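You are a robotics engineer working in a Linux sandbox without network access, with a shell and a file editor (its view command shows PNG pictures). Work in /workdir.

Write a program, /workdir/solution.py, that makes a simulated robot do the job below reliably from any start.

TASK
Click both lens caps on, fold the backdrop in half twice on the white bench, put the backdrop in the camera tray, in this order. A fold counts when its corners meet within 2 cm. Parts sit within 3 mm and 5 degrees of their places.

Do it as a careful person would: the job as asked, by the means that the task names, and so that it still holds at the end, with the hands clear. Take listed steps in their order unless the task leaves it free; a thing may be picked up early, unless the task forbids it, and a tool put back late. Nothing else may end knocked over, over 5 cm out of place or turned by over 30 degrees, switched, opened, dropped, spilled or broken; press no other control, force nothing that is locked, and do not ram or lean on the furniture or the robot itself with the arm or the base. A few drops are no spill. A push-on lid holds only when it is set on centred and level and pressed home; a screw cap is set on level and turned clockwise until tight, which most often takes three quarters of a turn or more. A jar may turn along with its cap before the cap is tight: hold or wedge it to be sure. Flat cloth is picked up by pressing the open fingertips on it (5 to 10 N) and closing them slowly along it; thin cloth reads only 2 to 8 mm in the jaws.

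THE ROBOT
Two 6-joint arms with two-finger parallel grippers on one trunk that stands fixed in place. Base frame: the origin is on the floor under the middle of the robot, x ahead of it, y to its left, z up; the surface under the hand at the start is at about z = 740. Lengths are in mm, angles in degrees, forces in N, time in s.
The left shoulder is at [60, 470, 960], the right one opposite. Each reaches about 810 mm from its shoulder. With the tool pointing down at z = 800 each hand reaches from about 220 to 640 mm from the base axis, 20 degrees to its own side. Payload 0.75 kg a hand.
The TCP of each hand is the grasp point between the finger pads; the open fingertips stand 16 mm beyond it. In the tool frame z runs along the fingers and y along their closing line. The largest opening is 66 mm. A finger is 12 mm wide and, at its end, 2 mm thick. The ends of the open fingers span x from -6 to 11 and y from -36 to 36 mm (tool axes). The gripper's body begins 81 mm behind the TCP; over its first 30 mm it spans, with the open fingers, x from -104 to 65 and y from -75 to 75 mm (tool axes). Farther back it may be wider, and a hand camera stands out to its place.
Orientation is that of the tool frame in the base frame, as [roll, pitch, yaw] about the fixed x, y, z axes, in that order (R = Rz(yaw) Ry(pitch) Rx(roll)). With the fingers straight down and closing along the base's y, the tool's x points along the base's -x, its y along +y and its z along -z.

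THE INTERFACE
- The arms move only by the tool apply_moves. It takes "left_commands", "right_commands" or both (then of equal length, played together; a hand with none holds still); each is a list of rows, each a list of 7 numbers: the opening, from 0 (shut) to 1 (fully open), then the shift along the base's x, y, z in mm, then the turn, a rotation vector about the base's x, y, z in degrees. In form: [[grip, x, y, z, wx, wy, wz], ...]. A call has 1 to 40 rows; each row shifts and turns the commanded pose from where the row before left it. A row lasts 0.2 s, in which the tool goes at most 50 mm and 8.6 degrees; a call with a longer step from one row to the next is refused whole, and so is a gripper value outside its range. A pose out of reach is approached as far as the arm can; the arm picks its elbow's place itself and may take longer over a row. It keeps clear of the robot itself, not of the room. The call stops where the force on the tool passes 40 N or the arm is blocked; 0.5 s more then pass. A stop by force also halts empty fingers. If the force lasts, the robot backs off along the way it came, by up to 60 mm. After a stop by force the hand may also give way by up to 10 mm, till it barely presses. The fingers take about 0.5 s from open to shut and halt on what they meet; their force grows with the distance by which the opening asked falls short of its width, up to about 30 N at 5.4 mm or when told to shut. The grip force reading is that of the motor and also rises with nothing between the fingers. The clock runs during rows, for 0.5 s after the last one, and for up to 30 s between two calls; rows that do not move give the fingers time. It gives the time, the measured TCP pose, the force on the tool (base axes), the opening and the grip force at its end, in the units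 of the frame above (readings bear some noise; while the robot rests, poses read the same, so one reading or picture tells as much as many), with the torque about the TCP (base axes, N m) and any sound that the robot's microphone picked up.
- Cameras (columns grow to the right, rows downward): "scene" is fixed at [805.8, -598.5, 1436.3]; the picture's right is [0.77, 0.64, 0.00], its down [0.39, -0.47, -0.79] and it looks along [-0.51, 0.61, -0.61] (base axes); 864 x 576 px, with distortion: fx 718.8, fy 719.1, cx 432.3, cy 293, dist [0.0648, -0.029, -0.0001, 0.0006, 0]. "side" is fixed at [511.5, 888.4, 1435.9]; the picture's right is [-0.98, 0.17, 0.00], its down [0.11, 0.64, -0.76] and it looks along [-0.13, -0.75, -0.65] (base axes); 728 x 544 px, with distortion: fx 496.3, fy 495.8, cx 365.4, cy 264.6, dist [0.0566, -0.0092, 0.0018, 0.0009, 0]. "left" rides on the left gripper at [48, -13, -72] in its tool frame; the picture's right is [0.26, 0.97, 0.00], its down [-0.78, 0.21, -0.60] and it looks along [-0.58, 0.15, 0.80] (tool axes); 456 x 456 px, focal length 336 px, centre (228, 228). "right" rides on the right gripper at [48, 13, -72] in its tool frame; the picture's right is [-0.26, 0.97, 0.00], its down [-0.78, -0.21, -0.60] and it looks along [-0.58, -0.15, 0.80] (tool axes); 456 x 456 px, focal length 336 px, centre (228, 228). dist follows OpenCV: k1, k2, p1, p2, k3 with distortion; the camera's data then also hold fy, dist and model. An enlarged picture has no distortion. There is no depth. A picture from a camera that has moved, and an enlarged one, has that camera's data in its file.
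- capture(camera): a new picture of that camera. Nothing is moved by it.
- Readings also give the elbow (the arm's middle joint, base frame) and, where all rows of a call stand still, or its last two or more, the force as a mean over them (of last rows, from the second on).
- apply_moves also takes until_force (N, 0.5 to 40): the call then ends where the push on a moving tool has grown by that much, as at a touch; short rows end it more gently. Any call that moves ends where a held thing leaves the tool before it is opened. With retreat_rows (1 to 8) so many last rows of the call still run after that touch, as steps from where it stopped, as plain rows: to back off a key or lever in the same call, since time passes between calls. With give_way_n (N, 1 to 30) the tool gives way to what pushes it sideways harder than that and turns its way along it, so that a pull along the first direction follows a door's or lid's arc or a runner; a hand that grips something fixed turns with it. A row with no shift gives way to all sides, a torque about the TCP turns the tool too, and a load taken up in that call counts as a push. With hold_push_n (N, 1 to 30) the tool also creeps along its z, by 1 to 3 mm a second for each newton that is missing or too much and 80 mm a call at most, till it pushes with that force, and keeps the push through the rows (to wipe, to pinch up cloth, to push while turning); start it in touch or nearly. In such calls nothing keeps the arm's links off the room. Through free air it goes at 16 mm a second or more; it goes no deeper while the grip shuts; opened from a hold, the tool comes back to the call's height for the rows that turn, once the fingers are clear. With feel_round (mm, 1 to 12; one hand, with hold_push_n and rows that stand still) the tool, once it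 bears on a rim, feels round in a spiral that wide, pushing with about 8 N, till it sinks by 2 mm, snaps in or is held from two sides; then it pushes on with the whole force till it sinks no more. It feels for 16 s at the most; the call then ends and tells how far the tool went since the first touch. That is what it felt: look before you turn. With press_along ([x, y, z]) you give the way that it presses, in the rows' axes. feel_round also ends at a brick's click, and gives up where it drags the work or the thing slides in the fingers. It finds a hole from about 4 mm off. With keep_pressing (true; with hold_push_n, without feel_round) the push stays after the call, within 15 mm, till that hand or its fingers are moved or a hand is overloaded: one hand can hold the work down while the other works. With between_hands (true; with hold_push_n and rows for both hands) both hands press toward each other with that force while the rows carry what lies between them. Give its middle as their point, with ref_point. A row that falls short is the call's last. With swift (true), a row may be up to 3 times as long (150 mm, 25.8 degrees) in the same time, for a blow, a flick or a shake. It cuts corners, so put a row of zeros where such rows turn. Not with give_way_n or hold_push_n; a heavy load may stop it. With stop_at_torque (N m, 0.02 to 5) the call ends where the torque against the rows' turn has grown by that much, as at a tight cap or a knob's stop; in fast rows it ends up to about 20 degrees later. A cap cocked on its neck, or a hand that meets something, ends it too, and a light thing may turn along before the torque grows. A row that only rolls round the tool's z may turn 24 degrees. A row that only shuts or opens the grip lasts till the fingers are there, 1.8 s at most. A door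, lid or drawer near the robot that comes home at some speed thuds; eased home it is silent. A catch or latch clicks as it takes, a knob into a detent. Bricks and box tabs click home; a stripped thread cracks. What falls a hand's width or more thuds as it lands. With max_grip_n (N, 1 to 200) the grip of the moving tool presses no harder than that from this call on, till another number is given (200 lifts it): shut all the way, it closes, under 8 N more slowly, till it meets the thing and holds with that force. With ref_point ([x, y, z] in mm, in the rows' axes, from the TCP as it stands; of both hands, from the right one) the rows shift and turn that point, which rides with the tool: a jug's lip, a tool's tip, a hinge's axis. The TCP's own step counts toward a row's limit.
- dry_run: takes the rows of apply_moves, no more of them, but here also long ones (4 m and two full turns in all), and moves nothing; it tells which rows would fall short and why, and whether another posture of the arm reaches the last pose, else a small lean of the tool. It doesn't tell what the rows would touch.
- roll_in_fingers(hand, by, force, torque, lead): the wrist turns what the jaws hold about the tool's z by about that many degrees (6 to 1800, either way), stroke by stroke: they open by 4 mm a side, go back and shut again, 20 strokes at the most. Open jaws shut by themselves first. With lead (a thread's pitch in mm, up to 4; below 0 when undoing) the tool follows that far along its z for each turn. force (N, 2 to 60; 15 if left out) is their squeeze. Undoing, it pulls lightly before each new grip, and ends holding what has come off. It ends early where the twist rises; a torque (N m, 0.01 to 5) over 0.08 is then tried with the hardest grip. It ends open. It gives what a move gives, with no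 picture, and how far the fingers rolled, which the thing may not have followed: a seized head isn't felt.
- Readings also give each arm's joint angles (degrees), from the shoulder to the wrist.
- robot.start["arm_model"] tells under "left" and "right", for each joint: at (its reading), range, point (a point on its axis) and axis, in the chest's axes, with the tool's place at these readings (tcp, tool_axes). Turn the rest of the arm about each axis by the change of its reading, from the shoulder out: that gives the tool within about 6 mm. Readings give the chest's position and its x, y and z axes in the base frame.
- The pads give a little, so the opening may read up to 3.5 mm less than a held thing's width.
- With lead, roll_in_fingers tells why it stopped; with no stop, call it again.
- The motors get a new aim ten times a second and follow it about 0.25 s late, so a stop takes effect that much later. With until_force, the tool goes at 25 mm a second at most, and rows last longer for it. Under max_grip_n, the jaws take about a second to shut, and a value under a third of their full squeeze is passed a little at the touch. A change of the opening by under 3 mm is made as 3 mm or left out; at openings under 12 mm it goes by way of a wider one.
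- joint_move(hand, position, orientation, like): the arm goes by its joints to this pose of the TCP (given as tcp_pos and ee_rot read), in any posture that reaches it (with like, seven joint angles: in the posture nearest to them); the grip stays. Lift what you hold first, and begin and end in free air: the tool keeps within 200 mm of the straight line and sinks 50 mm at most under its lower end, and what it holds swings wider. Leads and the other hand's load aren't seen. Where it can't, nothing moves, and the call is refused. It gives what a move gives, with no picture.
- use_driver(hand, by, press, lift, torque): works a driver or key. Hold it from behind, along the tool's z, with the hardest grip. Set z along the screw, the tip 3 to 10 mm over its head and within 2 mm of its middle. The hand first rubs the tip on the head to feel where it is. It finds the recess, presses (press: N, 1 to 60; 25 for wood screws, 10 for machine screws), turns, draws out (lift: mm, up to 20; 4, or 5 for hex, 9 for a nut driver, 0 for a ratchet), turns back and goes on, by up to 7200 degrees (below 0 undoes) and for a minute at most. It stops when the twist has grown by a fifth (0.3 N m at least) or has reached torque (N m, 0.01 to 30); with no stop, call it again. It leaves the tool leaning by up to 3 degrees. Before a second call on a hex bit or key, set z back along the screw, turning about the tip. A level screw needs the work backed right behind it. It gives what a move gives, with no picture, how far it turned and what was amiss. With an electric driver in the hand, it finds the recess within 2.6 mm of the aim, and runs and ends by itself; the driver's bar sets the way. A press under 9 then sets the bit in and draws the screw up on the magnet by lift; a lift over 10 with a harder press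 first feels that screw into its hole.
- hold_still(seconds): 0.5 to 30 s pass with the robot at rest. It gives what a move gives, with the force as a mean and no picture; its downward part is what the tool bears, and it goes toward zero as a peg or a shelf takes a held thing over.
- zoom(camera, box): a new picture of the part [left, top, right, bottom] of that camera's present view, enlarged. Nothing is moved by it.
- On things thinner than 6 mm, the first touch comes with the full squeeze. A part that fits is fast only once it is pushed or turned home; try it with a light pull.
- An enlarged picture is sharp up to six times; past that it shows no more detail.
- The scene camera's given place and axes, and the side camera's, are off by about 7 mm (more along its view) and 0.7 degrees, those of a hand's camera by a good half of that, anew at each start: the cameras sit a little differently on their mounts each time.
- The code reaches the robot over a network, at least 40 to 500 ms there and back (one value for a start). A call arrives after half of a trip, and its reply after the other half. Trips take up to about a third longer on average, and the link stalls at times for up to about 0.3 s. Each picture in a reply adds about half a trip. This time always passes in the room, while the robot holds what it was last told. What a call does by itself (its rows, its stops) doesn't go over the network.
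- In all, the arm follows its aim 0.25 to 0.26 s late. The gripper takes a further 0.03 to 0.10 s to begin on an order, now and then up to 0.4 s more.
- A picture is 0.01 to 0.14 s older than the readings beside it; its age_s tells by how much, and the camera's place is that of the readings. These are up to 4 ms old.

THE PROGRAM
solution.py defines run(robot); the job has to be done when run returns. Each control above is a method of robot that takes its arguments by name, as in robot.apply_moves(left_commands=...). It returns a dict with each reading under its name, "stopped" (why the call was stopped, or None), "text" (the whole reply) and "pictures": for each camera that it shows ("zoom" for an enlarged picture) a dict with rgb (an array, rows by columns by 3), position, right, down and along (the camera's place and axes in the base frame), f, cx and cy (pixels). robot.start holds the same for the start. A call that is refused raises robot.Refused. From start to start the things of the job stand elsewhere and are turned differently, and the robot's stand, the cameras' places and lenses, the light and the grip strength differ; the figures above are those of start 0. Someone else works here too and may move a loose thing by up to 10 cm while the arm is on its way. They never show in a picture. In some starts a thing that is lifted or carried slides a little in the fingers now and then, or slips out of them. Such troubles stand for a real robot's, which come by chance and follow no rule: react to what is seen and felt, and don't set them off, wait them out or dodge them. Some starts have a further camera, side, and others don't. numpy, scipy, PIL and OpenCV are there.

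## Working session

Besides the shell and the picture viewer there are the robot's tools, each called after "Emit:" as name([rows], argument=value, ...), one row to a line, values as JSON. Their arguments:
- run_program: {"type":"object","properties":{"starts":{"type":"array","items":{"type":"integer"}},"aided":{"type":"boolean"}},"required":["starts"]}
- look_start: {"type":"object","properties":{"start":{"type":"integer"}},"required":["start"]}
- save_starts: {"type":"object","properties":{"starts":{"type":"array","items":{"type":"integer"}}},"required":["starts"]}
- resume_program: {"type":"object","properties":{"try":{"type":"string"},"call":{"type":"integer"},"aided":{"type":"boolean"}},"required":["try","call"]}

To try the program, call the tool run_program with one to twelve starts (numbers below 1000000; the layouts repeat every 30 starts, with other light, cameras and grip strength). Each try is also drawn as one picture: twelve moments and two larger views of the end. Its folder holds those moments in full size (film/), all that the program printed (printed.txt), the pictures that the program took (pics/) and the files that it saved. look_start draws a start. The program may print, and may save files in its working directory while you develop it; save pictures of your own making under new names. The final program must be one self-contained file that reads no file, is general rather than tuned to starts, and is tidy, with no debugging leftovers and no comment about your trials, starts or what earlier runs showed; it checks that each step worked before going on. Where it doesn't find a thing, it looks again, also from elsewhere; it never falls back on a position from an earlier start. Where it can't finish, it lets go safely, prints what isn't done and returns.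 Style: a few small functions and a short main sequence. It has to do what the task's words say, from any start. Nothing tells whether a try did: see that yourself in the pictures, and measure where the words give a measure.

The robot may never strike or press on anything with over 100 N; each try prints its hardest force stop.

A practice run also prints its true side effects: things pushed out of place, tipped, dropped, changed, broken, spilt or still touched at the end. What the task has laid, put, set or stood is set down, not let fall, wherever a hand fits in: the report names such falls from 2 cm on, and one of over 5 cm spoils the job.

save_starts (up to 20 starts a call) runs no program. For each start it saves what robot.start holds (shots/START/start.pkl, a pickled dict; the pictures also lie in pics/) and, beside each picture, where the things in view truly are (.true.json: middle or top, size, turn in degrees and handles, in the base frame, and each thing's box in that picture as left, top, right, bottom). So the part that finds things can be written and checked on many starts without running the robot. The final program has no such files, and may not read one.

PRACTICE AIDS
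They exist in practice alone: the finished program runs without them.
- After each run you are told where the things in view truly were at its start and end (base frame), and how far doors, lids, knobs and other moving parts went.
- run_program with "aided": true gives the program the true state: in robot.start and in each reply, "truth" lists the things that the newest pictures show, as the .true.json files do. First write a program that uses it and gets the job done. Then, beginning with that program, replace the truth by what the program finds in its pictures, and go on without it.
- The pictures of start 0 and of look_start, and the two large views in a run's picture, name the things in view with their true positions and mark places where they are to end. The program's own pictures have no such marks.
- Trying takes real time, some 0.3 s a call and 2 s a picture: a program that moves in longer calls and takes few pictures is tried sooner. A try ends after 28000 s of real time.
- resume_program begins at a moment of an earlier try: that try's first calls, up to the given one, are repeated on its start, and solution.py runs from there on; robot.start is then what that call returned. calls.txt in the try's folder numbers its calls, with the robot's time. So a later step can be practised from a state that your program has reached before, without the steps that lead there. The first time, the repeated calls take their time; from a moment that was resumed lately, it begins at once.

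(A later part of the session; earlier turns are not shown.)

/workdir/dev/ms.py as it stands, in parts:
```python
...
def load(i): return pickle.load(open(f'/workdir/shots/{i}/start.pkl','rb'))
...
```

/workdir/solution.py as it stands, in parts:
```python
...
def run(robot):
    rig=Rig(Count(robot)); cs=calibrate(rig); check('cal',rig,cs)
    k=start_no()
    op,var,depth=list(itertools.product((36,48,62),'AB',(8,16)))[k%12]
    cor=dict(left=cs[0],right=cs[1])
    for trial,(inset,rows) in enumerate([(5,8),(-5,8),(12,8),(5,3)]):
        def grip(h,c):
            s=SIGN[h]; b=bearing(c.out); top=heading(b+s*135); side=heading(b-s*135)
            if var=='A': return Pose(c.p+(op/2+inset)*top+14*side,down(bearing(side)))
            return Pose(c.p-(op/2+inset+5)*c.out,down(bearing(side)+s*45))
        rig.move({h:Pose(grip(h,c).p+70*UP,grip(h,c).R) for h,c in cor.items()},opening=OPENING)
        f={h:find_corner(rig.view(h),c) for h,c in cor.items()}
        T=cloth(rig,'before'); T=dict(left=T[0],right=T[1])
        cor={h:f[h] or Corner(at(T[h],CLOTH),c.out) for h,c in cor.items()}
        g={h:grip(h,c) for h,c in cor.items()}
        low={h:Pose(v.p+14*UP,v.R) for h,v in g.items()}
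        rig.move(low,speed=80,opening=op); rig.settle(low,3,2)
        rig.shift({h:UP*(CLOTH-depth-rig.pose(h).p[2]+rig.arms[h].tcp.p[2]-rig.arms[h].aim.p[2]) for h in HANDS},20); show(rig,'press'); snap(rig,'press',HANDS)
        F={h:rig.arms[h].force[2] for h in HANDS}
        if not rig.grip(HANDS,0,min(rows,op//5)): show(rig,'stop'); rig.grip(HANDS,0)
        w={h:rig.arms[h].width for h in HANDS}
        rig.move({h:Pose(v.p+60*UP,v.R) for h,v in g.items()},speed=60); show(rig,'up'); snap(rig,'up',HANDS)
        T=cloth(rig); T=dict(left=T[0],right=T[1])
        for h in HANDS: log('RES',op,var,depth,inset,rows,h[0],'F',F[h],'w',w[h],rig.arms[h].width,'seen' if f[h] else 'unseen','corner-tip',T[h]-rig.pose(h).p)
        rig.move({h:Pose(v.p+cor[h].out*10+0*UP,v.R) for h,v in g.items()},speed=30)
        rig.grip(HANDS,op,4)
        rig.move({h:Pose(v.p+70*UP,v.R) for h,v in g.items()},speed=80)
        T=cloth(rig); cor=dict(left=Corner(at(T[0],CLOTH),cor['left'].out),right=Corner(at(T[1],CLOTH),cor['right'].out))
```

```bash
cd /workdir/runs; n=$(ls | tail -1 | cut -d_ -f1); grep -h RES ${n}_*/log.txt | sort -k2,2n -k3,3 -k4,4n -s | sed 's/RES //;s/corner-tip//;s/ seen//' | paste - - | cut -c1-150
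```

```text
36 A 8 5 8 l F 8.7 w 1.4 1.3  [-29.3  16.4  11.9]	36 A 8 5 8 r F 11.3 w 10.1 9.9  [ -8.5  -5.7 -14.6]
36 A 8 -5 8 l F 8.7 w 2.5 2.5  [-4.4 19.1 -7.9]	36 A 8 -5 8 r F 12.9 w 2.5 2.2  [-5.1 -4.  -2.4]
36 A 8 12 8 l F 9.8 w 11.9 11.7 unseen  [-38.9   7.   24. ]	36 A 8 12 8 r F 13.4 w 0.0 0.0  [  1.9 -17.8 -42.5]
36 A 8 5 3 l F 5.2 w 4.0 4.0 unseen  [-19.3   4.   12.1]	36 A 8 5 3 r F 15.2 w 2.3 0.2 unseen  [ -0.4 -24.6 -38.9]
36 A 16 5 8 l F 20.4 w 8.5 2.2  [-19.5  -2.3  -1.6]	36 A 16 5 8 r F 20.2 w 0.0 0.0  [  2.8 -34.8 -47.4]
36 A 16 -5 8 l F 18.7 w 2.2 2.2  [-22.8  -3.5  -0.3]	36 A 16 -5 8 r F 14.9 w 2.2 2.0  [-7.2 -9.7 -1. ]
36 A 16 12 8 l F 19.6 w 2.0 2.0  [-30.9  13.8   1.7]	36 A 16 12 8 r F 15.8 w 2.2 2.2  [-11.5 -18.4 -33.3]
36 A 16 5 3 l F 22.7 w 3.2 2.5  [ 4.9 14.5  5.2]	36 A 16 5 3 r F 17.9 w 3.0 2.5  [  2.6  -3.4 -23.7]
36 B 8 5 8 l F 11.2 w 2.2 0.8  [-34.3  15.6 -29.5]	36 B 8 5 8 r F 13.8 w 3.2 2.4  [-11.1  -7.8 -11.6]
36 B 8 -5 8 l F 7.5 w 2.7 1.6  [-9.3 -3.6 -3. ]	36 B 8 -5 8 r F 8.7 w 3.8 2.4  [-11.6  -6.8  -9.6]
36 B 8 12 8 l F 8.0 w 3.2 0.0  [-40.3  14.4 -20.4]	36 B 8 12 8 r F 7.3 w 3.5 1.9  [-17.2 -50.7 -11.4]
36 B 8 5 3 l F 10.8 w 4.6 0.0  [-36.7  14.6 -21. ]	36 B 8 5 3 r F 8.8 w 2.7 2.7  [-11.8  -9.6 -11.6]
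36 B 16 5 8 l F 19.1 w 3.1 0.0  [-15.6  13.8 -21.2]	36 B 16 5 8 r F 16.3 w 3.4 2.5  [ -6.9 -11.7  -6.4]
36 B 16 -5 8 l F 13.7 w 4.2 1.7  [ 4.1  1.9 22.2]	36 B 16 -5 8 r F 13.8 w 3.1 2.7  [ -5.9 -12.2  -7.2]
36 B 16 12 8 l F 19.9 w 2.9 0.0  [-21.7  10.1 -20. ]	36 B 16 12 8 r F 14.2 w 4.0 2.1 unseen  [ -6.8 -11.6  -6.7]
36 B 16 5 3 l F 20.2 w 3.1 2.5  [-13.9  -2.3  -8.5]	36 B 16 5 3 r F 14.4 w 2.7 2.7  [ -9.9 -13.5  -4. ]
48 A 8 5 8 l F 8.7 w 2.5 2.5  [-15.6   3.3 -16.8]	48 A 8 5 8 r F 11.6 w 2.5 2.5  [ -9.8  -6.  -15.6]
48 A 8 -5 8 l F 5.4 w 14.2 4.0  [-1.6  5.6 -8.5]	48 A 8 -5 8 r F 12.6 w 2.5 2.5  [-8.5 -6.5 -3.1]
48 A 8 12 8 l F 8.8 w 3.5 3.2 unseen  [-33.7   0.1  -9.7]	48 A 8 12 8 r F 13.8 w 2.5 2.5  [  2.6 -11.4 -12.5]
48 A 8 5 3 l F 6.0 w 6.5 3.5  [-17.3   6.6  22.2]	48 A 8 5 3 r F 9.1 w 8.0 2.5 unseen  [ 14.3 -12.1 -20.3]
48 A 16 5 8 l F 18.4 w 2.2 2.2  [-14.8   4.4 -13.1]	48 A 16 5 8 r F 21.3 w 4.6 2.2  [ -6.8 -15.8 -18.8]
48 A 16 -5 8 l F 19.4 w 13.0 7.5  [-5.5  0.3 -6.4]	48 A 16 -5 8 r F 20.2 w 2.6 2.6  [ -6.9 -11.4  -1.5]
48 A 16 12 8 l F 24.4 w 7.3 2.2  [-26.8  -0.7 -40.5]	48 A 16 12 8 r F 22.3 w 4.2 4.2  [ -9.2 -23.1 -32.5]
48 A 16 5 3 l F 22.9 w 2.2 2.4  [-22.   11.9 -39.7]	48 A 16 5 3 r F 22.8 w 2.2 2.2  [ -7.3  -9.6 -18.9]
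48 B 8 5 8 l F 8.1 w 0.0 0.0  [-22.4  21.2 -48.2]	48 B 8 5 8 r F 11.1 w 2.2 2.2  [-1.9 -5.5 -9.9]
48 B 8 -5 8 l F 3.8 w 1.8 1.8  [ 2.7  6.3 11. ]	48 B 8 -5 8 r F 12.6 w 2.4 2.4  [-1.1 -7.1 -8.4]
48 B 8 12 8 l F 3.4 w 0.0 0.0  [-32.1  12.2 -49.1]	48 B 8 12 8 r F 14.3 w 2.2 2.2 unseen  [  5.5 -21.7 -29.2]
48 B 8 5 3 l F 4.8 w 0.0 0.0  [-34.3  23.8 -50.4]	48 B 8 5 3 r F 13.5 w 7.6 2.9 unseen  [-10.4 -18.7  -7.9]
48 B 16 5 8 l F 18.2 w 0.0 0.0  [-14.8  15.4 -48. ]	48 B 16 5 8 r F 19.6 w 2.4 2.3  [ -0.6 -13.  -11.9]
48 B 16 -5 8 l F 17.3 w 3.2 2.6  [ 4.  -0.8  5.9]	48 B 16 -5 8 r F 20.5 w 3.9 2.3  [ -2.4 -10.4  -9.9]
48 B 16 12 8 l F 19.5 w 0.0 0.0  [-21.8  24.  -51. ]	48 B 16 12 8 r F 19.2 w 2.1 2.1 unseen  [ -5.  -17.3 -42.1]
48 B 16 5 3 l F 17.5 w 2.1 1.9  [-8.1  1.2 -9. ]	48 B 16 5 3 r F 19.3 w 7.0 2.7 unseen  [-13.4 -10.2 -19.5]
62 A 8 5 8 l F 10.6 w 2.9 2.9  [-14.7   3.9  -2.3]	62 A 8 5 8 r F 14.8 w 2.6 2.6  [ -5.7 -15.1 -15.3]
62 A 8 -5 8 l F 7.3 w 9.0 9.0 unseen  [-18.3   1.5   3.8]	62 A 8 -5 8 r F 4.5 w 2.6 2.6  [ 4.  -1.1 -3.8]
62 A 8 12 8 l F 8.9 w 0.0 0.0  [-26.1  29.7 -40. ]	62 A 8 12 8 r F 4.7 w 6.4 2.2 unseen  [-14.1 -12.   -9.8]
62 A 8 5 3 l F 12.8 w 3.5 3.2  [ -4.5 -12.6 -23. ]	62 A 8 5 3 r F 3.3 w 2.9 2.9  [ 6.5  0.8 -2.3]
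62 A 16 5 8 l F 17.3 w 2.8 2.6  [-19.6  -1.7  -8. ]	62 A 16 5 8 r F 18.2 w 2.4 2.4  [ -8.9 -15.2 -13.4]
62 A 16 -5 8 l F 14.4 w 2.5 2.5  [-21.4  -1.8   1.4]	62 A 16 -5 8 r F 12.0 w 2.5 2.5 unseen  [-18.4  -9.6  -0.7]
62 A 16 12 8 l F 18.7 w 1.9 1.9  [-28.   29.  -52.1]	62 A 16 12 8 r F 12.9 w 2.1 2.2  [ -9.7 -12.4   1.9]
62 A 16 5 3 l F 17.3 w 8.8 8.2  [-9.7 -0.5  4.6]	62 A 16 5 3 r F 13.8 w 2.8 2.5  [ -8.4 -13.    8.1]
62 B 8 5 8 l F 6.2 w 2.0 1.8  [-12.9   3.2  -9.3]	62 B 8 5 8 r F 12.0 w 2.3 2.3  [ -0.3 -10.6  -7.9]
62 B 8 -5 8 l F 6.5 w 11.1 11.1  [ -5.8  16.8 -16.4]	62 B 8 -5 8 r F 5.7 w 2.9 2.9 unseen  [-6.4 -0.8 -0. ]
62 B 8 12 8 l F 7.1 w 8.5 7.7 unseen  [-21.8  24.9 -45.7]	62 B 8 12 8 r F 12.1 w 2.5 2.3  [ 19.9  -0.1 -43.7]
62 B 8 5 3 l F 5.5 w 3.1 3.1 unseen  [ -4.9   8.5 -12.7]	62 B 8 5 3 r F 9.2 w 2.2 2.2  [ 30.1 -26.4 -40.1]
62 B 16 5 8 l F 16.3 w 2.0 2.0  [ -4.4  14.6 -10.7]	62 B 16 5 8 r F 19.7 w 2.3 2.3  [ -6.  -11.2 -16.5]
62 B 16 -5 8 l F 15.4 w 2.0 2.0  [ -2.4   9.8 -14.9]	62 B 16 -5 8 r F 17.9 w 2.3 2.3  [-1.9 -6.9 -1.1]
62 B 16 12 8 l F 17.7 w 6.6 7.3  [-24.7  10.4 -10.4]	62 B 16 12 8 r F 16.8 w 7.3 2.3 unseen  [  9.  -31.8 -44. ]
62 B 16 5 3 l F 17.5 w 4.0 4.6  [-22.5   0.6 -10.8]	62 B 16 5 3 r F 17.5 w 2.6 2.6 unseen  [ -0.6 -25.  -43.8]
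```

```bash
cd /workdir && ls dev runs | head -100 && cat dev/core.py
```

```text
dev:
__pycache__
cal.pkl
cal.py
cal2.py
cal3.py
col.py
core.py
dbg.py
lib0.py
m_scene_0.png
m_scene_12.png
m_scene_18.png
m_scene_24.png
m_scene_6.png
mo.py
mont.py
ms.py
o.png
o2.png
tips.py
tips2.py

runs:
003_start0
004_start0
005_start0
005_start3
005_start6
005_start9
006_start0
006_start1
006_start14
006_start28
006_start4
006_start6
007_start1
008_start0
008_start1
008_start2
009_start0
009_start1
009_start10
009_start11
009_start2
009_start3
009_start4
009_start5
009_start6
009_start7
009_start8
009_start9
"""Cap the stereo camera's lenses, fold the backdrop twice and lay it in the camera tray.

Lengths are in mm, angles in degrees. A pose is (place of the fingertips, tool axes).
"""
from collections import namedtuple
from dataclasses import dataclass, replace

import cv2
import numpy as np
from scipy import ndimage
from scipy.optimize import least_squares
from scipy.spatial.transform import Rotation

HANDS = ("left", "right")
SIGN = {"left": 1.0, "right": -1.0}
UP = np.array([0.0, 0.0, 1.0])
BENCH = 740.0
CLOTH = BENCH + 1.0
OPENING = 66.0
TIP = np.array([3.0, 0.0, 16.0])            # middle of the fingertips in the tool frame
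TIP_CORNER = np.array([8.0, 33.0, 16.0])    # the corner of an open fingertip that its camera sees

Pose = namedtuple("Pose", "p R")
Corner = namedtuple("Corner", "p out")


class Trouble(Exception):
    """A step that could not be finished."""


# ---------------------------------------------------------------- geometry

def norm(v):
    return np.linalg.norm(v, axis=-1)


def unit(v):
    return np.asarray(v, float) / norm(v)[..., None]


def rot(degrees):
    return cv2.Rodrigues(np.radians(np.asarray(degrees, float)))[0]


def rotvec(R):
    return Rotation.from_matrix(R).as_rotvec(degrees=True)


def at(xy, z):
    return np.array([xy[0], xy[1], z], float)


def bearing(v):
    return np.degrees(np.arctan2(v[1], v[0]))


def heading(yaw):
    return rot(yaw * UP)[:, 0]


def down(yaw=0.0, lean=0.0):
    """Fingers down, the camera looking toward yaw, the tips leaning that way."""
    return rot(yaw * UP) @ rot([0, -lean, 0]) @ np.diag([-1.0, 1.0, -1.0])


# ---------------------------------------------------------------- robot and cameras

@dataclass
class View:
    """A white-balanced picture with its camera's pose and what that pose hangs on."""
    camera: str
    rgb: np.ndarray
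    origin: np.ndarray
    axes: np.ndarray
    f: float
    centre: np.ndarray
    mount: Pose
    twists: np.ndarray

    def corrected(self, errors):
        """errors: six joint offsets, then the camera's turn and shift on its mount."""
        turn, shift = np.split(self.twists @ errors[:6], 2)
        p, R = self.mount
        return replace(self, origin=p + shift + rot(turn) @ (self.origin - p + R @ errors[9:]),
                       axes=self.axes @ (rot(turn) @ rot(R @ errors[6:9])).T)

    def project(self, points):
        q = (np.asarray(points) - self.origin) @ self.axes.T
        return self.centre + self.f * q[..., :2] / np.maximum(q[..., 2:], 1.0)

    def onto(self, pixels, z):
        """Where the pixels' rays meet the level z."""
        q = (np.asarray(pixels, float) - self.centre) / self.f
        rays = q @ self.axes[:2] + self.axes[2]
        return self.origin + rays * (z - self.origin[2]) / np.minimum(rays[..., 2:], -1e-3)


class Arm:
    """One arm's last readings and the TCP pose that it was last told to take."""

    def __init__(self, hand, start):
        self.hand, self.model = hand, start["arm_model"][hand]
        self.chest = Pose(np.array(start["chest position"]), np.array(start["chest axes"]).T)
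        self.shoulder = self.chest.p + self.chest.R @ self.model["point"][1]
        self.read(start)
        self.aim, self.opening = self.tcp, OPENING

    def read(self, reply):
        value = lambda name: np.array(reply[f"{self.hand}_{name}"], float)
        self.tcp = Pose(value("tcp_pos"), Rotation.from_euler("xyz", value("ee_rot"), degrees=True).as_matrix())
        self.force, self.width = value("force"), float(value("width"))
        (p, R), twists = self.chest, []
        for angle, zero, axis, point in zip(value("joint angles"), *map(self.model.get, ("at", "axis", "point"))):
            if any(axis):
                axis, point = R @ axis, p + R @ point
                twists.append(np.r_[axis, np.radians(np.cross(axis, self.tcp.p - point))])
                Q = rot(axis * (angle - zero))
                p, R = point + Q @ (p - point), Q @ R
        self.twists = np.array(twists).T


class Rig:
    """The robot, with poses and pictures corrected by the calibration."""

    def __init__(self, robot):
        self.robot = robot
        self.arms = {hand: Arm(hand, robot.start) for hand in HANDS}
        self.errors = {camera: np.zeros(12) for camera in HANDS + ("scene",)}
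        self.white, self.size = {}, {}
        for camera, picture in robot.start["pictures"].items():
            level = picture["rgb"].min(axis=2)
            self.white[camera] = np.median(picture["rgb"][level >= np.percentile(level, 80)], axis=0)
            self.size[camera] = np.array(level.shape[::-1])

    def pose(self, hand):
        arm = self.arms[hand]
        turn, shift = np.split(arm.twists @ self.errors[hand][:6], 2)
        R = rot(turn) @ arm.tcp.R
        return Pose(arm.tcp.p + shift + R @ TIP, R)

    def raw_view(self, camera, box=None):
        box = np.r_[0, 0, self.size[camera]] if box is None else box
        shot = self.robot.zoom(camera=camera, box=[int(v) for v in box])["pictures"]["zoom"]
        arm = self.arms.get(camera)
        rgb = cv2.GaussianBlur((shot["rgb"] / self.white[camera]).astype(np.float32), (0, 0), 1.0)
        return View(camera, rgb, np.array(shot["position"]), np.array([shot[k] for k in ("right", "down", "along")]),
                    shot["f"], np.array([shot["cx"], shot["cy"]]) - 0.5,
                    arm.tcp if arm else Pose(np.array(shot["position"]), np.eye(3)),
                    arm.twists if arm else np.zeros((6, 6)))

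    def view(self, camera, box=None):
        return self.raw_view(camera, box).corrected(self.errors[camera])

    def box(self, view, point, radius):
        """The part of a whole view that shows a ball round the point."""
        half = max(view.f * radius / norm(point - view.origin), self.size[view.camera].min() / 12)
        half = min(half, self.size[view.camera].min() / 2)
        middle = np.clip(view.project(point), half, self.size[view.camera] - half)
        return np.r_[middle - half, middle + half]

    def play(self, rows, **options):
        """Run rows {hand: [[opening, shift, turn], ...]}; false if the robot stopped them."""
        for first in range(0, len(next(iter(rows.values()))), 40):
            part = {hand: np.array(r[first:first + 40], float) for hand, r in rows.items()}
            self.reply = self.robot.apply_moves(**options, **{
                f"{hand}_commands": (r / np.r_[OPENING, np.ones(6)]).tolist() for hand, r in part.items()})
            for hand, arm in self.arms.items():
                arm.read(self.reply)
                for row in part.get(hand, []):
                    arm.opening, arm.aim = row[0], Pose(arm.aim.p + row[1:4], rot(row[4:]) @ arm.aim.R)
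                if hand in part and (self.reply["stopped"] or f"{hand} hand out of reach" in self.reply["text"]):
                    arm.aim = arm.tcp
            if self.reply["stopped"]:
                return False
        return True

    def move(self, goals, speed=150.0, opening=None, onward=False, **options):
        """Take hands through poses {hand: pose or list}. onward keeps the aim's lead over the tool."""
        legs = {}
        for hand, poses in goals.items():
            arm, now = self.arms[hand], self.pose(hand)
            base = arm.aim if onward else arm.tcp
            aims = [arm.aim] + [Pose(base.p + (g.p - g.R @ TIP) - (now.p - now.R @ TIP), base.R @ now.R.T @ g.R)
                                for g in (poses if isinstance(poses, list) else [poses])]
            legs[hand] = np.array([np.r_[b.p - a.p, rotvec(b.R @ a.R.T)] for a, b in zip(aims, aims[1:])])
        counts = np.max([np.maximum(norm(leg[:, :3]) / (0.2 * speed), norm(leg[:, 3:]) / 8.0)
                         for leg in legs.values()], axis=0).astype(int) + 1
        return self.play({hand: [np.r_[self.arms[hand].opening if opening is None else opening, step]
                                 for step in np.repeat(leg / counts[:, None], counts, axis=0)]
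                          for hand, leg in legs.items()}, **options)

    def settle(self, goals, within=1.5, tries=3):
        """Take up what the soft joints lag behind the goals."""
        for _ in range(tries):
            off = {hand: goal for hand, goal in goals.items()
                   if max(norm(goal.p - self.pose(hand).p), 2 * norm(rotvec(goal.R @ self.pose(hand).R.T))) > within}
            if not off:
                break
            self.move(off, onward=True)

    def shift(self, shifts, speed=60.0):
        """Shift the aims {hand: vector}."""
        count = int(max(norm(s) for s in shifts.values()) / (0.2 * speed)) + 1
        return self.play({hand: [np.r_[self.arms[hand].opening, s / count, 0, 0, 0]] * count
                          for hand, s in shifts.items()})

    def grip(self, hands, opening, rows=1):
        return self.play({hand: [np.r_[o, np.zeros(6)] for o in np.linspace(self.arms[hand].opening, opening, rows + 1)[1:]]
                          for hand in hands})


# ---------------------------------------------------------------- seeing

def green(view):
    r, g, b = np.moveaxis(view.rgb, 2, 0)
    return (g - np.maximum((r + b) / 2, np.maximum(r, b) - 0.05)) / (g + 0.05) > 0.125


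def hidden(view):
    """Pixels beside the fingers, other dark things or the picture's border."""
    mask = ndimage.binary_opening((view.rgb[..., 1] < 0.33) & ~green(view), iterations=2)
    return ndimage.binary_dilation(mask, iterations=4, border_value=1)


def contours(mask):
    found = cv2.findContours(mask.astype(np.uint8), cv2.RETR_EXTERNAL, cv2.CHAIN_APPROX_NONE)[0]
    return [c[:, 0] for c in found if len(c) > 20]


def area(points):
    return cv2.contourArea(np.float32(points[:, :2]))


def in_reach(point):
    return 200 < point[0] < 800 and abs(point[1]) < 650


def cloth_outline(view, z=CLOTH):
    """The outline of the largest green patch on the bench."""
    outlines = [view.onto(c, z) for c in contours(green(view))]
    outlines = [o for o in outlines if in_reach(o.mean(axis=0)) and area(o) > 8000]
    return max(outlines, key=area, default=None)


def outer_corners(outline):
    """The four points of an outline that reach farthest along its diagonals, anticlockwise."""
    yaw = (cv2.minAreaRect(np.float32(outline[:, :2]))[2] + 45) % 90 - 45
    ways = [heading(yaw + turn) for turn in (135, 225, 315, 45)]
    return [Corner(outline[np.argmax(outline @ way)], way) for way in ways]


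def find_corner(view, guess, radius=50.0, edge=22.0):
    """The cloth corner near a guess, as the crossing of its two edges; None unless plainly seen."""
    best, covered = None, hidden(view)
    for pixels in contours(green(view)):
        points = view.onto(pixels, guess.p[2])
        reach = np.where(norm(points - guess.p) < radius, points @ guess.out, -np.inf)
        if np.isfinite(reach.max()) and (best is None or reach.max() > best[0]):
            best = reach.max(), np.roll(points, -reach.argmax(), axis=0), np.roll(pixels, -reach.argmax(), axis=0)
    if best is None:
        return None
    _, points, pixels = best
    lines, seen = [], ~covered[pixels[:, 1], pixels[:, 0]]
    for run, clear in ((points, seen), (points[::-1], seen[::-1])):
        far = norm(run - points[0])
        end = np.argmax((far > edge) | ~clear)
        part = run[:end][far[:end] > 3]
        if len(part) < 4 or far[end] < 0.6 * edge:
            return None
        middle = part.mean(axis=0)
        way = np.linalg.svd(part - middle, full_matrices=False)[2][0]
        lines.append((middle, way * np.sign(way @ (middle - points[0]))))
    (a, u), (b, v) = lines
    if abs(u @ v) > 0.65:
        return None
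    point = a + u * np.cross(b - a, v)[2] / np.cross(u, v)[2]
    return Corner(point, -unit(u + v)) if norm(point - points[0]) < 6 else None


def fingertips(views):
    """The open fingertips' corners, as (point, pixel), from the pixels that are dark in every view."""
    view, found = views[0], []
    dark = np.max([v.rgb[..., 1] + green(v) for v in views], axis=0) < 0.5
    labels = ndimage.label(ndimage.binary_opening(dark))[0]
    for side in (-1, 1):
        corner = TIP_CORNER * [1, side, 1]
        points = view.mount.p + np.array([corner, corner + [1, -0.8 * side, 0], corner + [0, 8 * side, -25]]) @ view.mount.R.T
        pixel, beyond, shank = view.project(points)
        spots = np.argwhere(labels > 0)[:, ::-1]
        finger = labels[tuple(spots[norm(spots - shank).argmin()][::-1])]
        spots = np.argwhere(labels == finger)[:, ::-1]
        spots, way = spots[norm(spots - pixel) < 70], unit(beyond - pixel)
        reach = spots @ way
        found.append((points[0], spots[reach > reach.max() - 1].mean(axis=0) + 1.5 * way))
    return found


# ---------------------------------------------------------------- calibration

def adjust(sights, tips, marks):
    """Fit every camera's errors and the marks' places to sights (view, mark number, pixel)."""
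    cameras = HANDS + ("scene",)
    spread = np.r_[np.tile(np.r_[0.8, 0.8, 0.8, 1.8, 1.8, 1.8, [0.35] * 3, [6.0] * 3], 2),
                   [1.0] * 6, [0.6] * 3, [7.0] * 3, np.tile([40.0, 40.0, 0.7], len(marks))]

    def unpack(x):
        x = x * spread
        return dict(zip(cameras, x[:36].reshape(3, 12))), marks + x[36:].reshape(-1, 3)

    def misfit(x):
        errors, places = unpack(x)
        gaps = [(v.corrected(errors[v.camera]).project(places[i]) - pixel) * 500 / v.f for v, i, pixel in sights]
        gaps += [v.corrected(np.r_[np.zeros(6), errors[v.camera][6:]]).project(p) - pixel for v, p, pixel in tips]
        return np.concatenate([g / (1 + g @ g / 9) ** 0.25 for g in gaps] + [x])

    fit = least_squares(misfit, np.zeros(len(spread)), max_nfev=40)
    return unpack(fit.x) + (norm(fit.fun[:-len(spread)].reshape(-1, 2)),)


def calibrate(rig):
    """Find the arms' and cameras' errors from the cloth's corners, seen from several sides."""
    whole = rig.raw_view("scene")
    outline = cloth_outline(whole)
    middle = outline.mean(axis=0)
    close = rig.raw_view("scene", rig.box(whole, middle, 1.1 * norm(outline - middle).max()))
    corners = [find_corner(close, c) or c for c in outer_corners(cloth_outline(close))]
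    views, tips = {"scene": [close], "left": [], "right": []}, []
    for back, aside, height, yaw in ((130, 170, 300, 45), (40, 240, 240, 85), (170, 170, 200, 15), (30, 150, 130, 10)):
        rig.move({hand: Pose(middle + [-back, SIGN[hand] * aside, height], down(-SIGN[hand] * yaw)) for hand in HANDS},
                 speed=220, opening=OPENING)
        rig.grip(HANDS, OPENING)
        for hand in HANDS:
            views[hand].append(rig.raw_view(hand))
    for hand in HANDS:
        tips += [(views[hand][0], *tip) for tip in fingertips(views[hand])]
    for radius in (70, 25):
        sights = []
        for raw in sum(views.values(), []):
            view = raw.corrected(rig.errors[raw.camera])
            found = [find_corner(view, corner, radius) for corner in corners]
            sights += [(raw, i, view.project(c.p)) for i, c in enumerate(found) if c]
        rig.errors, places, gaps = adjust(sights, tips, np.array([at(c.p, CLOTH) for c in corners]))
        corners = [Corner(p, c.out) for p, c in zip(places, corners)]
    rig.dbg = views, sights, tips, gaps
    return corners
```

```bash
cd /workdir && cat dev/dbg.py && cat solution.py && cat dev/mo.py && cat shots/0/pics/000_scene.true.json
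```

```text
import sys,time,pickle,os
from core import *
np.set_printoptions(precision=1,suppress=True,linewidth=220)
_f=None
def log(*a):
    global _f
    if _f is None: _f=open('log.txt','a')
    print(*a,file=_f,flush=True)
def show(rig,tag,hs=HANDS):
    r=getattr(rig,'reply',rig.robot.start)
    for h in hs:
        a=rig.arms[h]; p=rig.pose(h)
        log(f"{r['t']:6.1f} {tag:9s} {h[0]} p{p.p} z{np.degrees(p.R[:2,2])} lag{a.tcp.p-a.aim.p} F{a.force} w{a.width}", r['stopped'] or '', *[l for l in r['text'].split('\n') if not l.startswith(('t:','left_','right_','chest','left joints','right joints'))])
def truth(rig,name):
    r=getattr(rig,'reply',rig.robot.start)
    return [t for t in r.get('truth',[]) if t['name']==name]
def cloth(rig,tag=''):
    for th in truth(rig,'backdrop'):
        c=np.array(th['own_corners']); log('   cloth',tag,str(c.astype(int).tolist()).replace(' ',''),'open',th['lies_open'],'top',th['top_z'],'sides',norm(c-np.roll(c,1,0)).round(), {k:v for k,v in th.items() if k not in('name','own_corners','corners','lies_open','top_z','box','centre')} or ''); return c
def img(v): return np.ascontiguousarray((np.clip(v.rgb,0,1.15)[...,::-1]*220).astype(np.uint8))
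def save(name,v,pts=()):
    im=img(v)
    for p in pts: cv2.drawMarker(im,tuple(int(round(x)) for x in np.clip(p if len(p)==2 else v.project(p),-999,9999)),(255,0,255),0,12)
    cv2.imwrite(name+'.png',im)
class Count:
    def __init__(s,robot,n=0): s._r=robot; s.n=n; s.start=robot.start; s.Refused=robot.Refused
    def __getattr__(s,k):
        f=getattr(s._r,k)
        def g(**kw): s.n+=1; return f(**kw)
        return g
def start_no(): return int(os.getcwd().split('start')[-1].split('_')[0])
def check(name,rig,*extra):
    d={k:v for k,v in rig.__dict__.items() if k not in('robot','dbg')}
    pickle.dump((rig.robot.n,d,extra),open(name+'.pkl','wb')); log('CHECK',name,rig.robot.n)
def restore(robot,path):
    n,d,extra=pickle.load(open('/workdir/runs/'+path+'.pkl','rb')); rig=Rig.__new__(Rig); rig.__dict__.update(d); rig.robot=Count(robot,n); return (rig,)+tuple(extra)
_n=[0]
def snap(rig,tag,cams=('scene',),at_=(420,30,830),rad=300):
    _n[0]+=1
    for c in cams:
        if c in HANDS: v=rig.view(c)
        else:
            if not hasattr(rig,'whole'): rig.whole={}
            if c not in rig.whole: rig.errors.setdefault(c,np.zeros(12)); rig.whole[c]=rig.view(c)
            v=rig.view(c,rig.box(rig.whole[c],np.array(at_,float),rad))
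        save(f's{_n[0]:02d}_{tag}_{c[:2]}',v)
    cloth(rig,tag)
import sys; sys.path.insert(0,'/workdir/dev')
from dbg import *
import itertools
def run(robot):
    rig=Rig(Count(robot)); cs=calibrate(rig); check('cal',rig,cs)
    k=start_no()
    op,var,depth=list(itertools.product((36,48,62),'AB',(8,16)))[k%12]
    cor=dict(left=cs[0],right=cs[1])
    for trial,(inset,rows) in enumerate([(5,8),(-5,8),(12,8),(5,3)]):
        def grip(h,c):
            s=SIGN[h]; b=bearing(c.out); top=heading(b+s*135); side=heading(b-s*135)
            if var=='A': return Pose(c.p+(op/2+inset)*top+14*side,down(bearing(side)))
            return Pose(c.p-(op/2+inset+5)*c.out,down(bearing(side)+s*45))
        rig.move({h:Pose(grip(h,c).p+70*UP,grip(h,c).R) for h,c in cor.items()},opening=OPENING)
        f={h:find_corner(rig.view(h),c) for h,c in cor.items()}
        T=cloth(rig,'before'); T=dict(left=T[0],right=T[1])
        cor={h:f[h] or Corner(at(T[h],CLOTH),c.out) for h,c in cor.items()}
        g={h:grip(h,c) for h,c in cor.items()}
        low={h:Pose(v.p+14*UP,v.R) for h,v in g.items()}
        rig.move(low,speed=80,opening=op); rig.settle(low,3,2)
        rig.shift({h:UP*(CLOTH-depth-rig.pose(h).p[2]+rig.arms[h].tcp.p[2]-rig.arms[h].aim.p[2]) for h in HANDS},20); show(rig,'press'); snap(rig,'press',HANDS)
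        F={h:rig.arms[h].force[2] for h in HANDS}
        if not rig.grip(HANDS,0,min(rows,op//5)): show(rig,'stop'); rig.grip(HANDS,0)
        w={h:rig.arms[h].width for h in HANDS}
        rig.move({h:Pose(v.p+60*UP,v.R) for h,v in g.items()},speed=60); show(rig,'up'); snap(rig,'up',HANDS)
        T=cloth(rig); T=dict(left=T[0],right=T[1])
        for h in HANDS: log('RES',op,var,depth,inset,rows,h[0],'F',F[h],'w',w[h],rig.arms[h].width,'seen' if f[h] else 'unseen','corner-tip',T[h]-rig.pose(h).p)
        rig.move({h:Pose(v.p+cor[h].out*10+0*UP,v.R) for h,v in g.items()},speed=30)
        rig.grip(HANDS,op,4)
        rig.move({h:Pose(v.p+70*UP,v.R) for h,v in g.items()},speed=80)
        T=cloth(rig); cor=dict(left=Corner(at(T[0],CLOTH),cor['left'].out),right=Corner(at(T[1],CLOTH),cor['right'].out))
#!/usr/bin/env python3
"""mo.py out cols height files... : montage"""
import sys,cv2,numpy as np,os
def mont(files,cols,h,out,labels=True):
    ims=[]
    for f in files:
        im=cv2.imread(f) if isinstance(f,str) else f
        s=h/im.shape[0]; im=cv2.resize(im,(int(im.shape[1]*s),h),interpolation=cv2.INTER_AREA if s<1 else cv2.INTER_CUBIC)
        if labels and isinstance(f,str): cv2.putText(im,os.path.basename(f)[:-4],(3,14),0,.5,(0,255,255),1)
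        ims.append(im)
    rows=[np.hstack(ims[i:i+cols]) for i in range(0,len(ims),cols)]
    w=max(r.shape[1] for r in rows)
    cv2.imwrite(out,np.vstack([np.pad(r,((0,0),(0,w-r.shape[1]),(0,0))) for r in rows]))
if __name__=='__main__':
    mont(sys.argv[4:],int(sys.argv[2]),int(sys.argv[3]),sys.argv[1])
{"time_s": 0.0, "things": [{"name": "lens cap", "centre": [328.0, -154.0, 747.0], "size": [41.0, 41.0, 15.0], "yaw": -96.0, "tilt": 0, "foot_top_z": [740.0, 755.0], "box": [364, 398, 397, 429]}, {"name": "lens cap", "centre": [311.0, -340.0, 747.0], "size": [41.0, 41.0, 15.0], "yaw": -103.0, "tilt": 0, "foot_top_z": [740.0, 755.0], "box": [238, 482, 277, 519]}, {"name": "backdrop", "centre": [495.0, 29.0, 751.0], "corners": [[592.0, 188.0, 741.0], [350.0, 154.0, 741.0], [403.0, -125.0, 741.0], [639.0, -96.0, 741.0]], "top_z": 785.0, "own_corners": [[350.0, 154.0, 741.0], [403.0, -125.0, 741.0], [639.0, -96.0, 741.0], [592.0, 188.0, 741.0]], "lies_open": 0.53, "box": [440, 309, 690, 523]}, {"name": "white bench", "top": [595.0, 470.0, 740.0], "size": [1750.0, 680.0], "yaw": -90.0}, {"name": "backdrop tray", "top": [465.0, 405.0, 744.0], "size": [254.0, 254.0], "yaw": -90.0}, {"name": "camera tray", "centre": [465.0, 405.0, 757.0], "size": [260.0, 260.0, 35.0], "yaw": -90.0, "tilt": 0, "foot_top_z": [740.0, 775.0], "box": [565, 191, 787, 333]}]}
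```

View /workdir/start0/pics/000_scene.png

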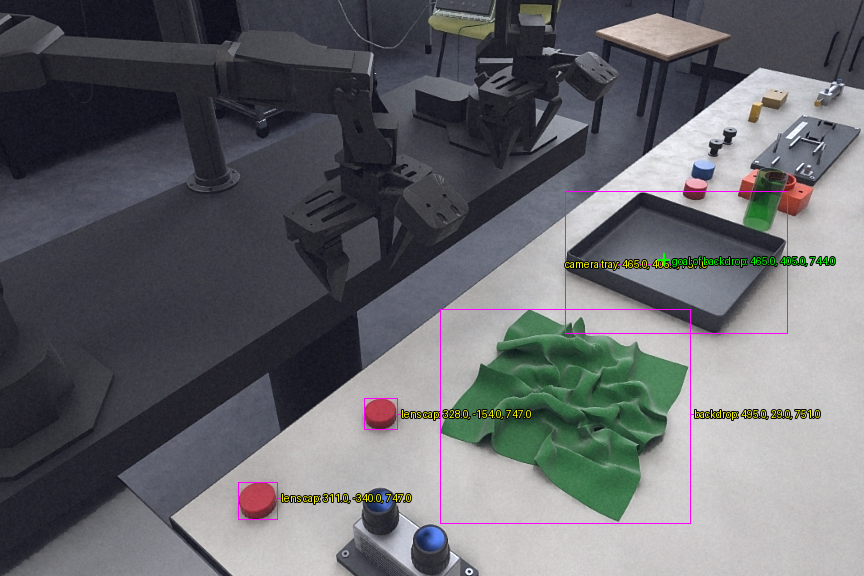

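```bash
cd /workdir && python3 -c "
import json
for k in range(30):
    c=[]
    for cam in ('scene','side','right','left'):
        try: T=json.load(open(f'shots/{k}/pics/000_{cam}.true.json'))['things']
        except Exception as e: continue
        for t in T:
            if t['name']=='lens cap' and t['centre'][:2] not in c: c.append(t['centre'][:2])
    print(k,c,end=' | ')
"; python3 -c "
import pickle
s=pickle.load(open('/workdir/shots/0/start.pkl','rb'))
print(s.keys()); print(s['text'][:1500])"; cat runs/009_start0/log.txt | head -12; cat runs/009_start0/calls.txt | head -30
```

```text
0 [[328.0, -154.0], [311.0, -340.0]] | 1 [[291.0, -140.0], [406.0, -206.0]] | 2 [[368.0, -241.0], [296.0, -319.0]] | 3 [[406.0, -155.0], [300.0, -248.0]] | 4 [[350.0, -252.0], [290.0, -349.0]] | 5 [[324.0, -154.0], [325.0, -229.0]] | 6 [[403.0, -166.0], [341.0, -209.0]] | 7 [[380.0, -228.0], [288.0, -302.0]] | 8 [[495.0, -158.0], [343.0, -307.0]] | 9 [[403.0, -171.0], [357.0, -245.0]] | 10 [[332.0, -256.0], [372.0, -370.0]] | 11 [[296.0, -153.0], [358.0, -369.0]] | 12 [[409.0, -167.0], [326.0, -305.0]] | 13 [[357.0, -236.0], [336.0, -313.0]] | 14 [[351.0, -218.0], [399.0, -361.0]] | 15 [[468.0, -151.0], [386.0, -282.0]] | 16 [[360.0, -212.0], [454.0, -191.0]] | 17 [[319.0, -245.0], [333.0, -362.0]] | 18 [[309.0, -250.0], [469.0, -375.0]] | 19 [[465.0, -185.0], [373.0, -308.0]] | 20 [[294.0, -271.0], [353.0, -358.0]] | 21 [[489.0, -148.0], [358.0, -327.0]] | 22 [[366.0, -177.0], [370.0, -307.0]] | 23 [[377.0, -188.0], [295.0, -289.0]] | 24 [[410.0, -165.0], [333.0, -223.0]] | 25 [[425.0, -196.0], [329.0, -273.0]] | 26 [[374.0, -193.0], [318.0, -276.0]] | 27 [[375.0, -175.0], [371.0, -284.0]] | 28 [[503.0, -205.0], [356.0, -198.0]] | 29 [[498.0, -178.0], [300.0, -213.0]] | dict_keys(['stopped',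 'text', 't', 'left_tcp_pos', 'left_ee_rot', 'left_force', 'left_moment', 'left_width', 'left_grasp_force', 'left_joint angles', 'left_elbow', 'right_tcp_pos', 'right_ee_rot', 'right_force', 'right_moment', 'right_width', 'right_grasp_force', 'right_joint angles', 'right_elbow', 'chest position', 'chest axes', 'pictures', 'arm_model'])
t: 0.0
left_tcp_pos: [327.2, 136.0, 1011.1]
left_ee_rot: [179.3, -0.5, 179.9]
left_force: [0.0, 0.0, -0.3]
left_moment: [0.02, -0.04, -0.02]
left_width: 66.1
left_grasp_force: 0.0
left_joint angles: [51.3, 14.3, 0.0, 80.5, 0.0, 86.0, 51.2]
left_elbow: [141.9, 367.0, 1235.9]
right_tcp_pos: [369.2, -196.5, 1016.4]
right_ee_rot: [-179.5, -0.4, -180.0]
right_force: [0.3, -0.6, -0.3]
right_moment: [-0.02, -0.05, 0.06]
right_width: 66.1
right_grasp_force: 0.0
right_joint angles: [41.5, 11.1, 0.0, 84.0, 0.0, 85.6, 41.4]
right_elbow: [147.0, -392.9, 1243.1]
chest position: [-0.0, -0.0, 960.1]
chest axes: [[1.0, 0.0, 0.0], [0.0, 1.0, 0.0], [0.0, 0.0, 1.0]]
CHECK cal 18
   cloth before [[350,154,741],[403,-125,741],[639,-96,741],[592,188,741]] open 0.53 top 785.0 sides [244. 284. 238. 288.] 
  28.6 press     l p[372.5 125.4 740.8] z[0.  0.1] lag[-2.3  4.   7.8] F[-6.8  9.3  8.7] w36.0 
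  28.6 press     r p[415.3 -96.3 743.5] z[0.5 0.1] lag[-1.9 -2.7 10.5] F[-6.3 -6.5 11.3] w36.0 
   cloth press [[352,152,741],[405,-124,741],[639,-96,741],[592,188,741]] open 0.52 top 785.0 sides [243. 281. 236. 288.] 
  35.3 up        l p[367.3 131.6 790.1] z[-0.4  0.5] lag[ -4.2   4.3 -10.8] F[ 7.  -7.8 -4.4] w1.3 
  35.3 up        r p[ 406.5 -103.3  784.6] z[-1.1 -1. ] lag[ -5.6  -4.8 -16.5] F[ 6.8  8.8 -5.2] w9.9 
   cloth up [[338,148,802],[398,-109,770],[642,-98,741],[602,196,741]] open 0.59 top 805.0 sides [275. 266. 246. 297.] 
   cloth  [[338,148,802],[398,-109,770],[642,-98,741],[602,196,741]] open 0.59 top 805.0 sides [275. 266. 246. 297.] 
RES 36 A 8 5 8 l F 8.7 w 1.4 1.3 seen corner-tip [-29.3  16.4  11.9]
RES 36 A 8 5 8 r F 11.3 w 10.1 9.9 seen corner-tip [ -8.5  -5.7 -14.6]
   cloth  [[335,170,741],[396,-125,741],[642,-99,741],[602,196,741]] open 0.62 top 781.0 sides [268. 301. 247. 298.] 
1 0.3 s zoom
2 0.8 s zoom
3 3.0 s apply_moves
4 4.0 s apply_moves
5 4.2 s zoom
6 4.5 s zoom
7 6.8 s apply_moves
8 7.7 s apply_moves
9 7.9 s zoom
10 8.3 s zoom
11 11.0 s apply_moves
12 11.9 s apply_moves
13 12.1 s zoom
14 12.4 s zoom
15 14.2 s apply_moves
16 15.1 s apply_moves
17 15.4 s zoom
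18 15.7 s zoom
19 22.7 s apply_moves
20 22.9 s zoom
21 23.2 s zoom
22 24.9 s apply_moves
23 25.8 s apply_moves
24 26.8 s apply_moves
25 28.6 s apply_moves
26 28.8 s zoom
27 29.1 s zoom
28 33.4 s apply_moves
29 35.3 s apply_moves
30 35.5 s zoom
```

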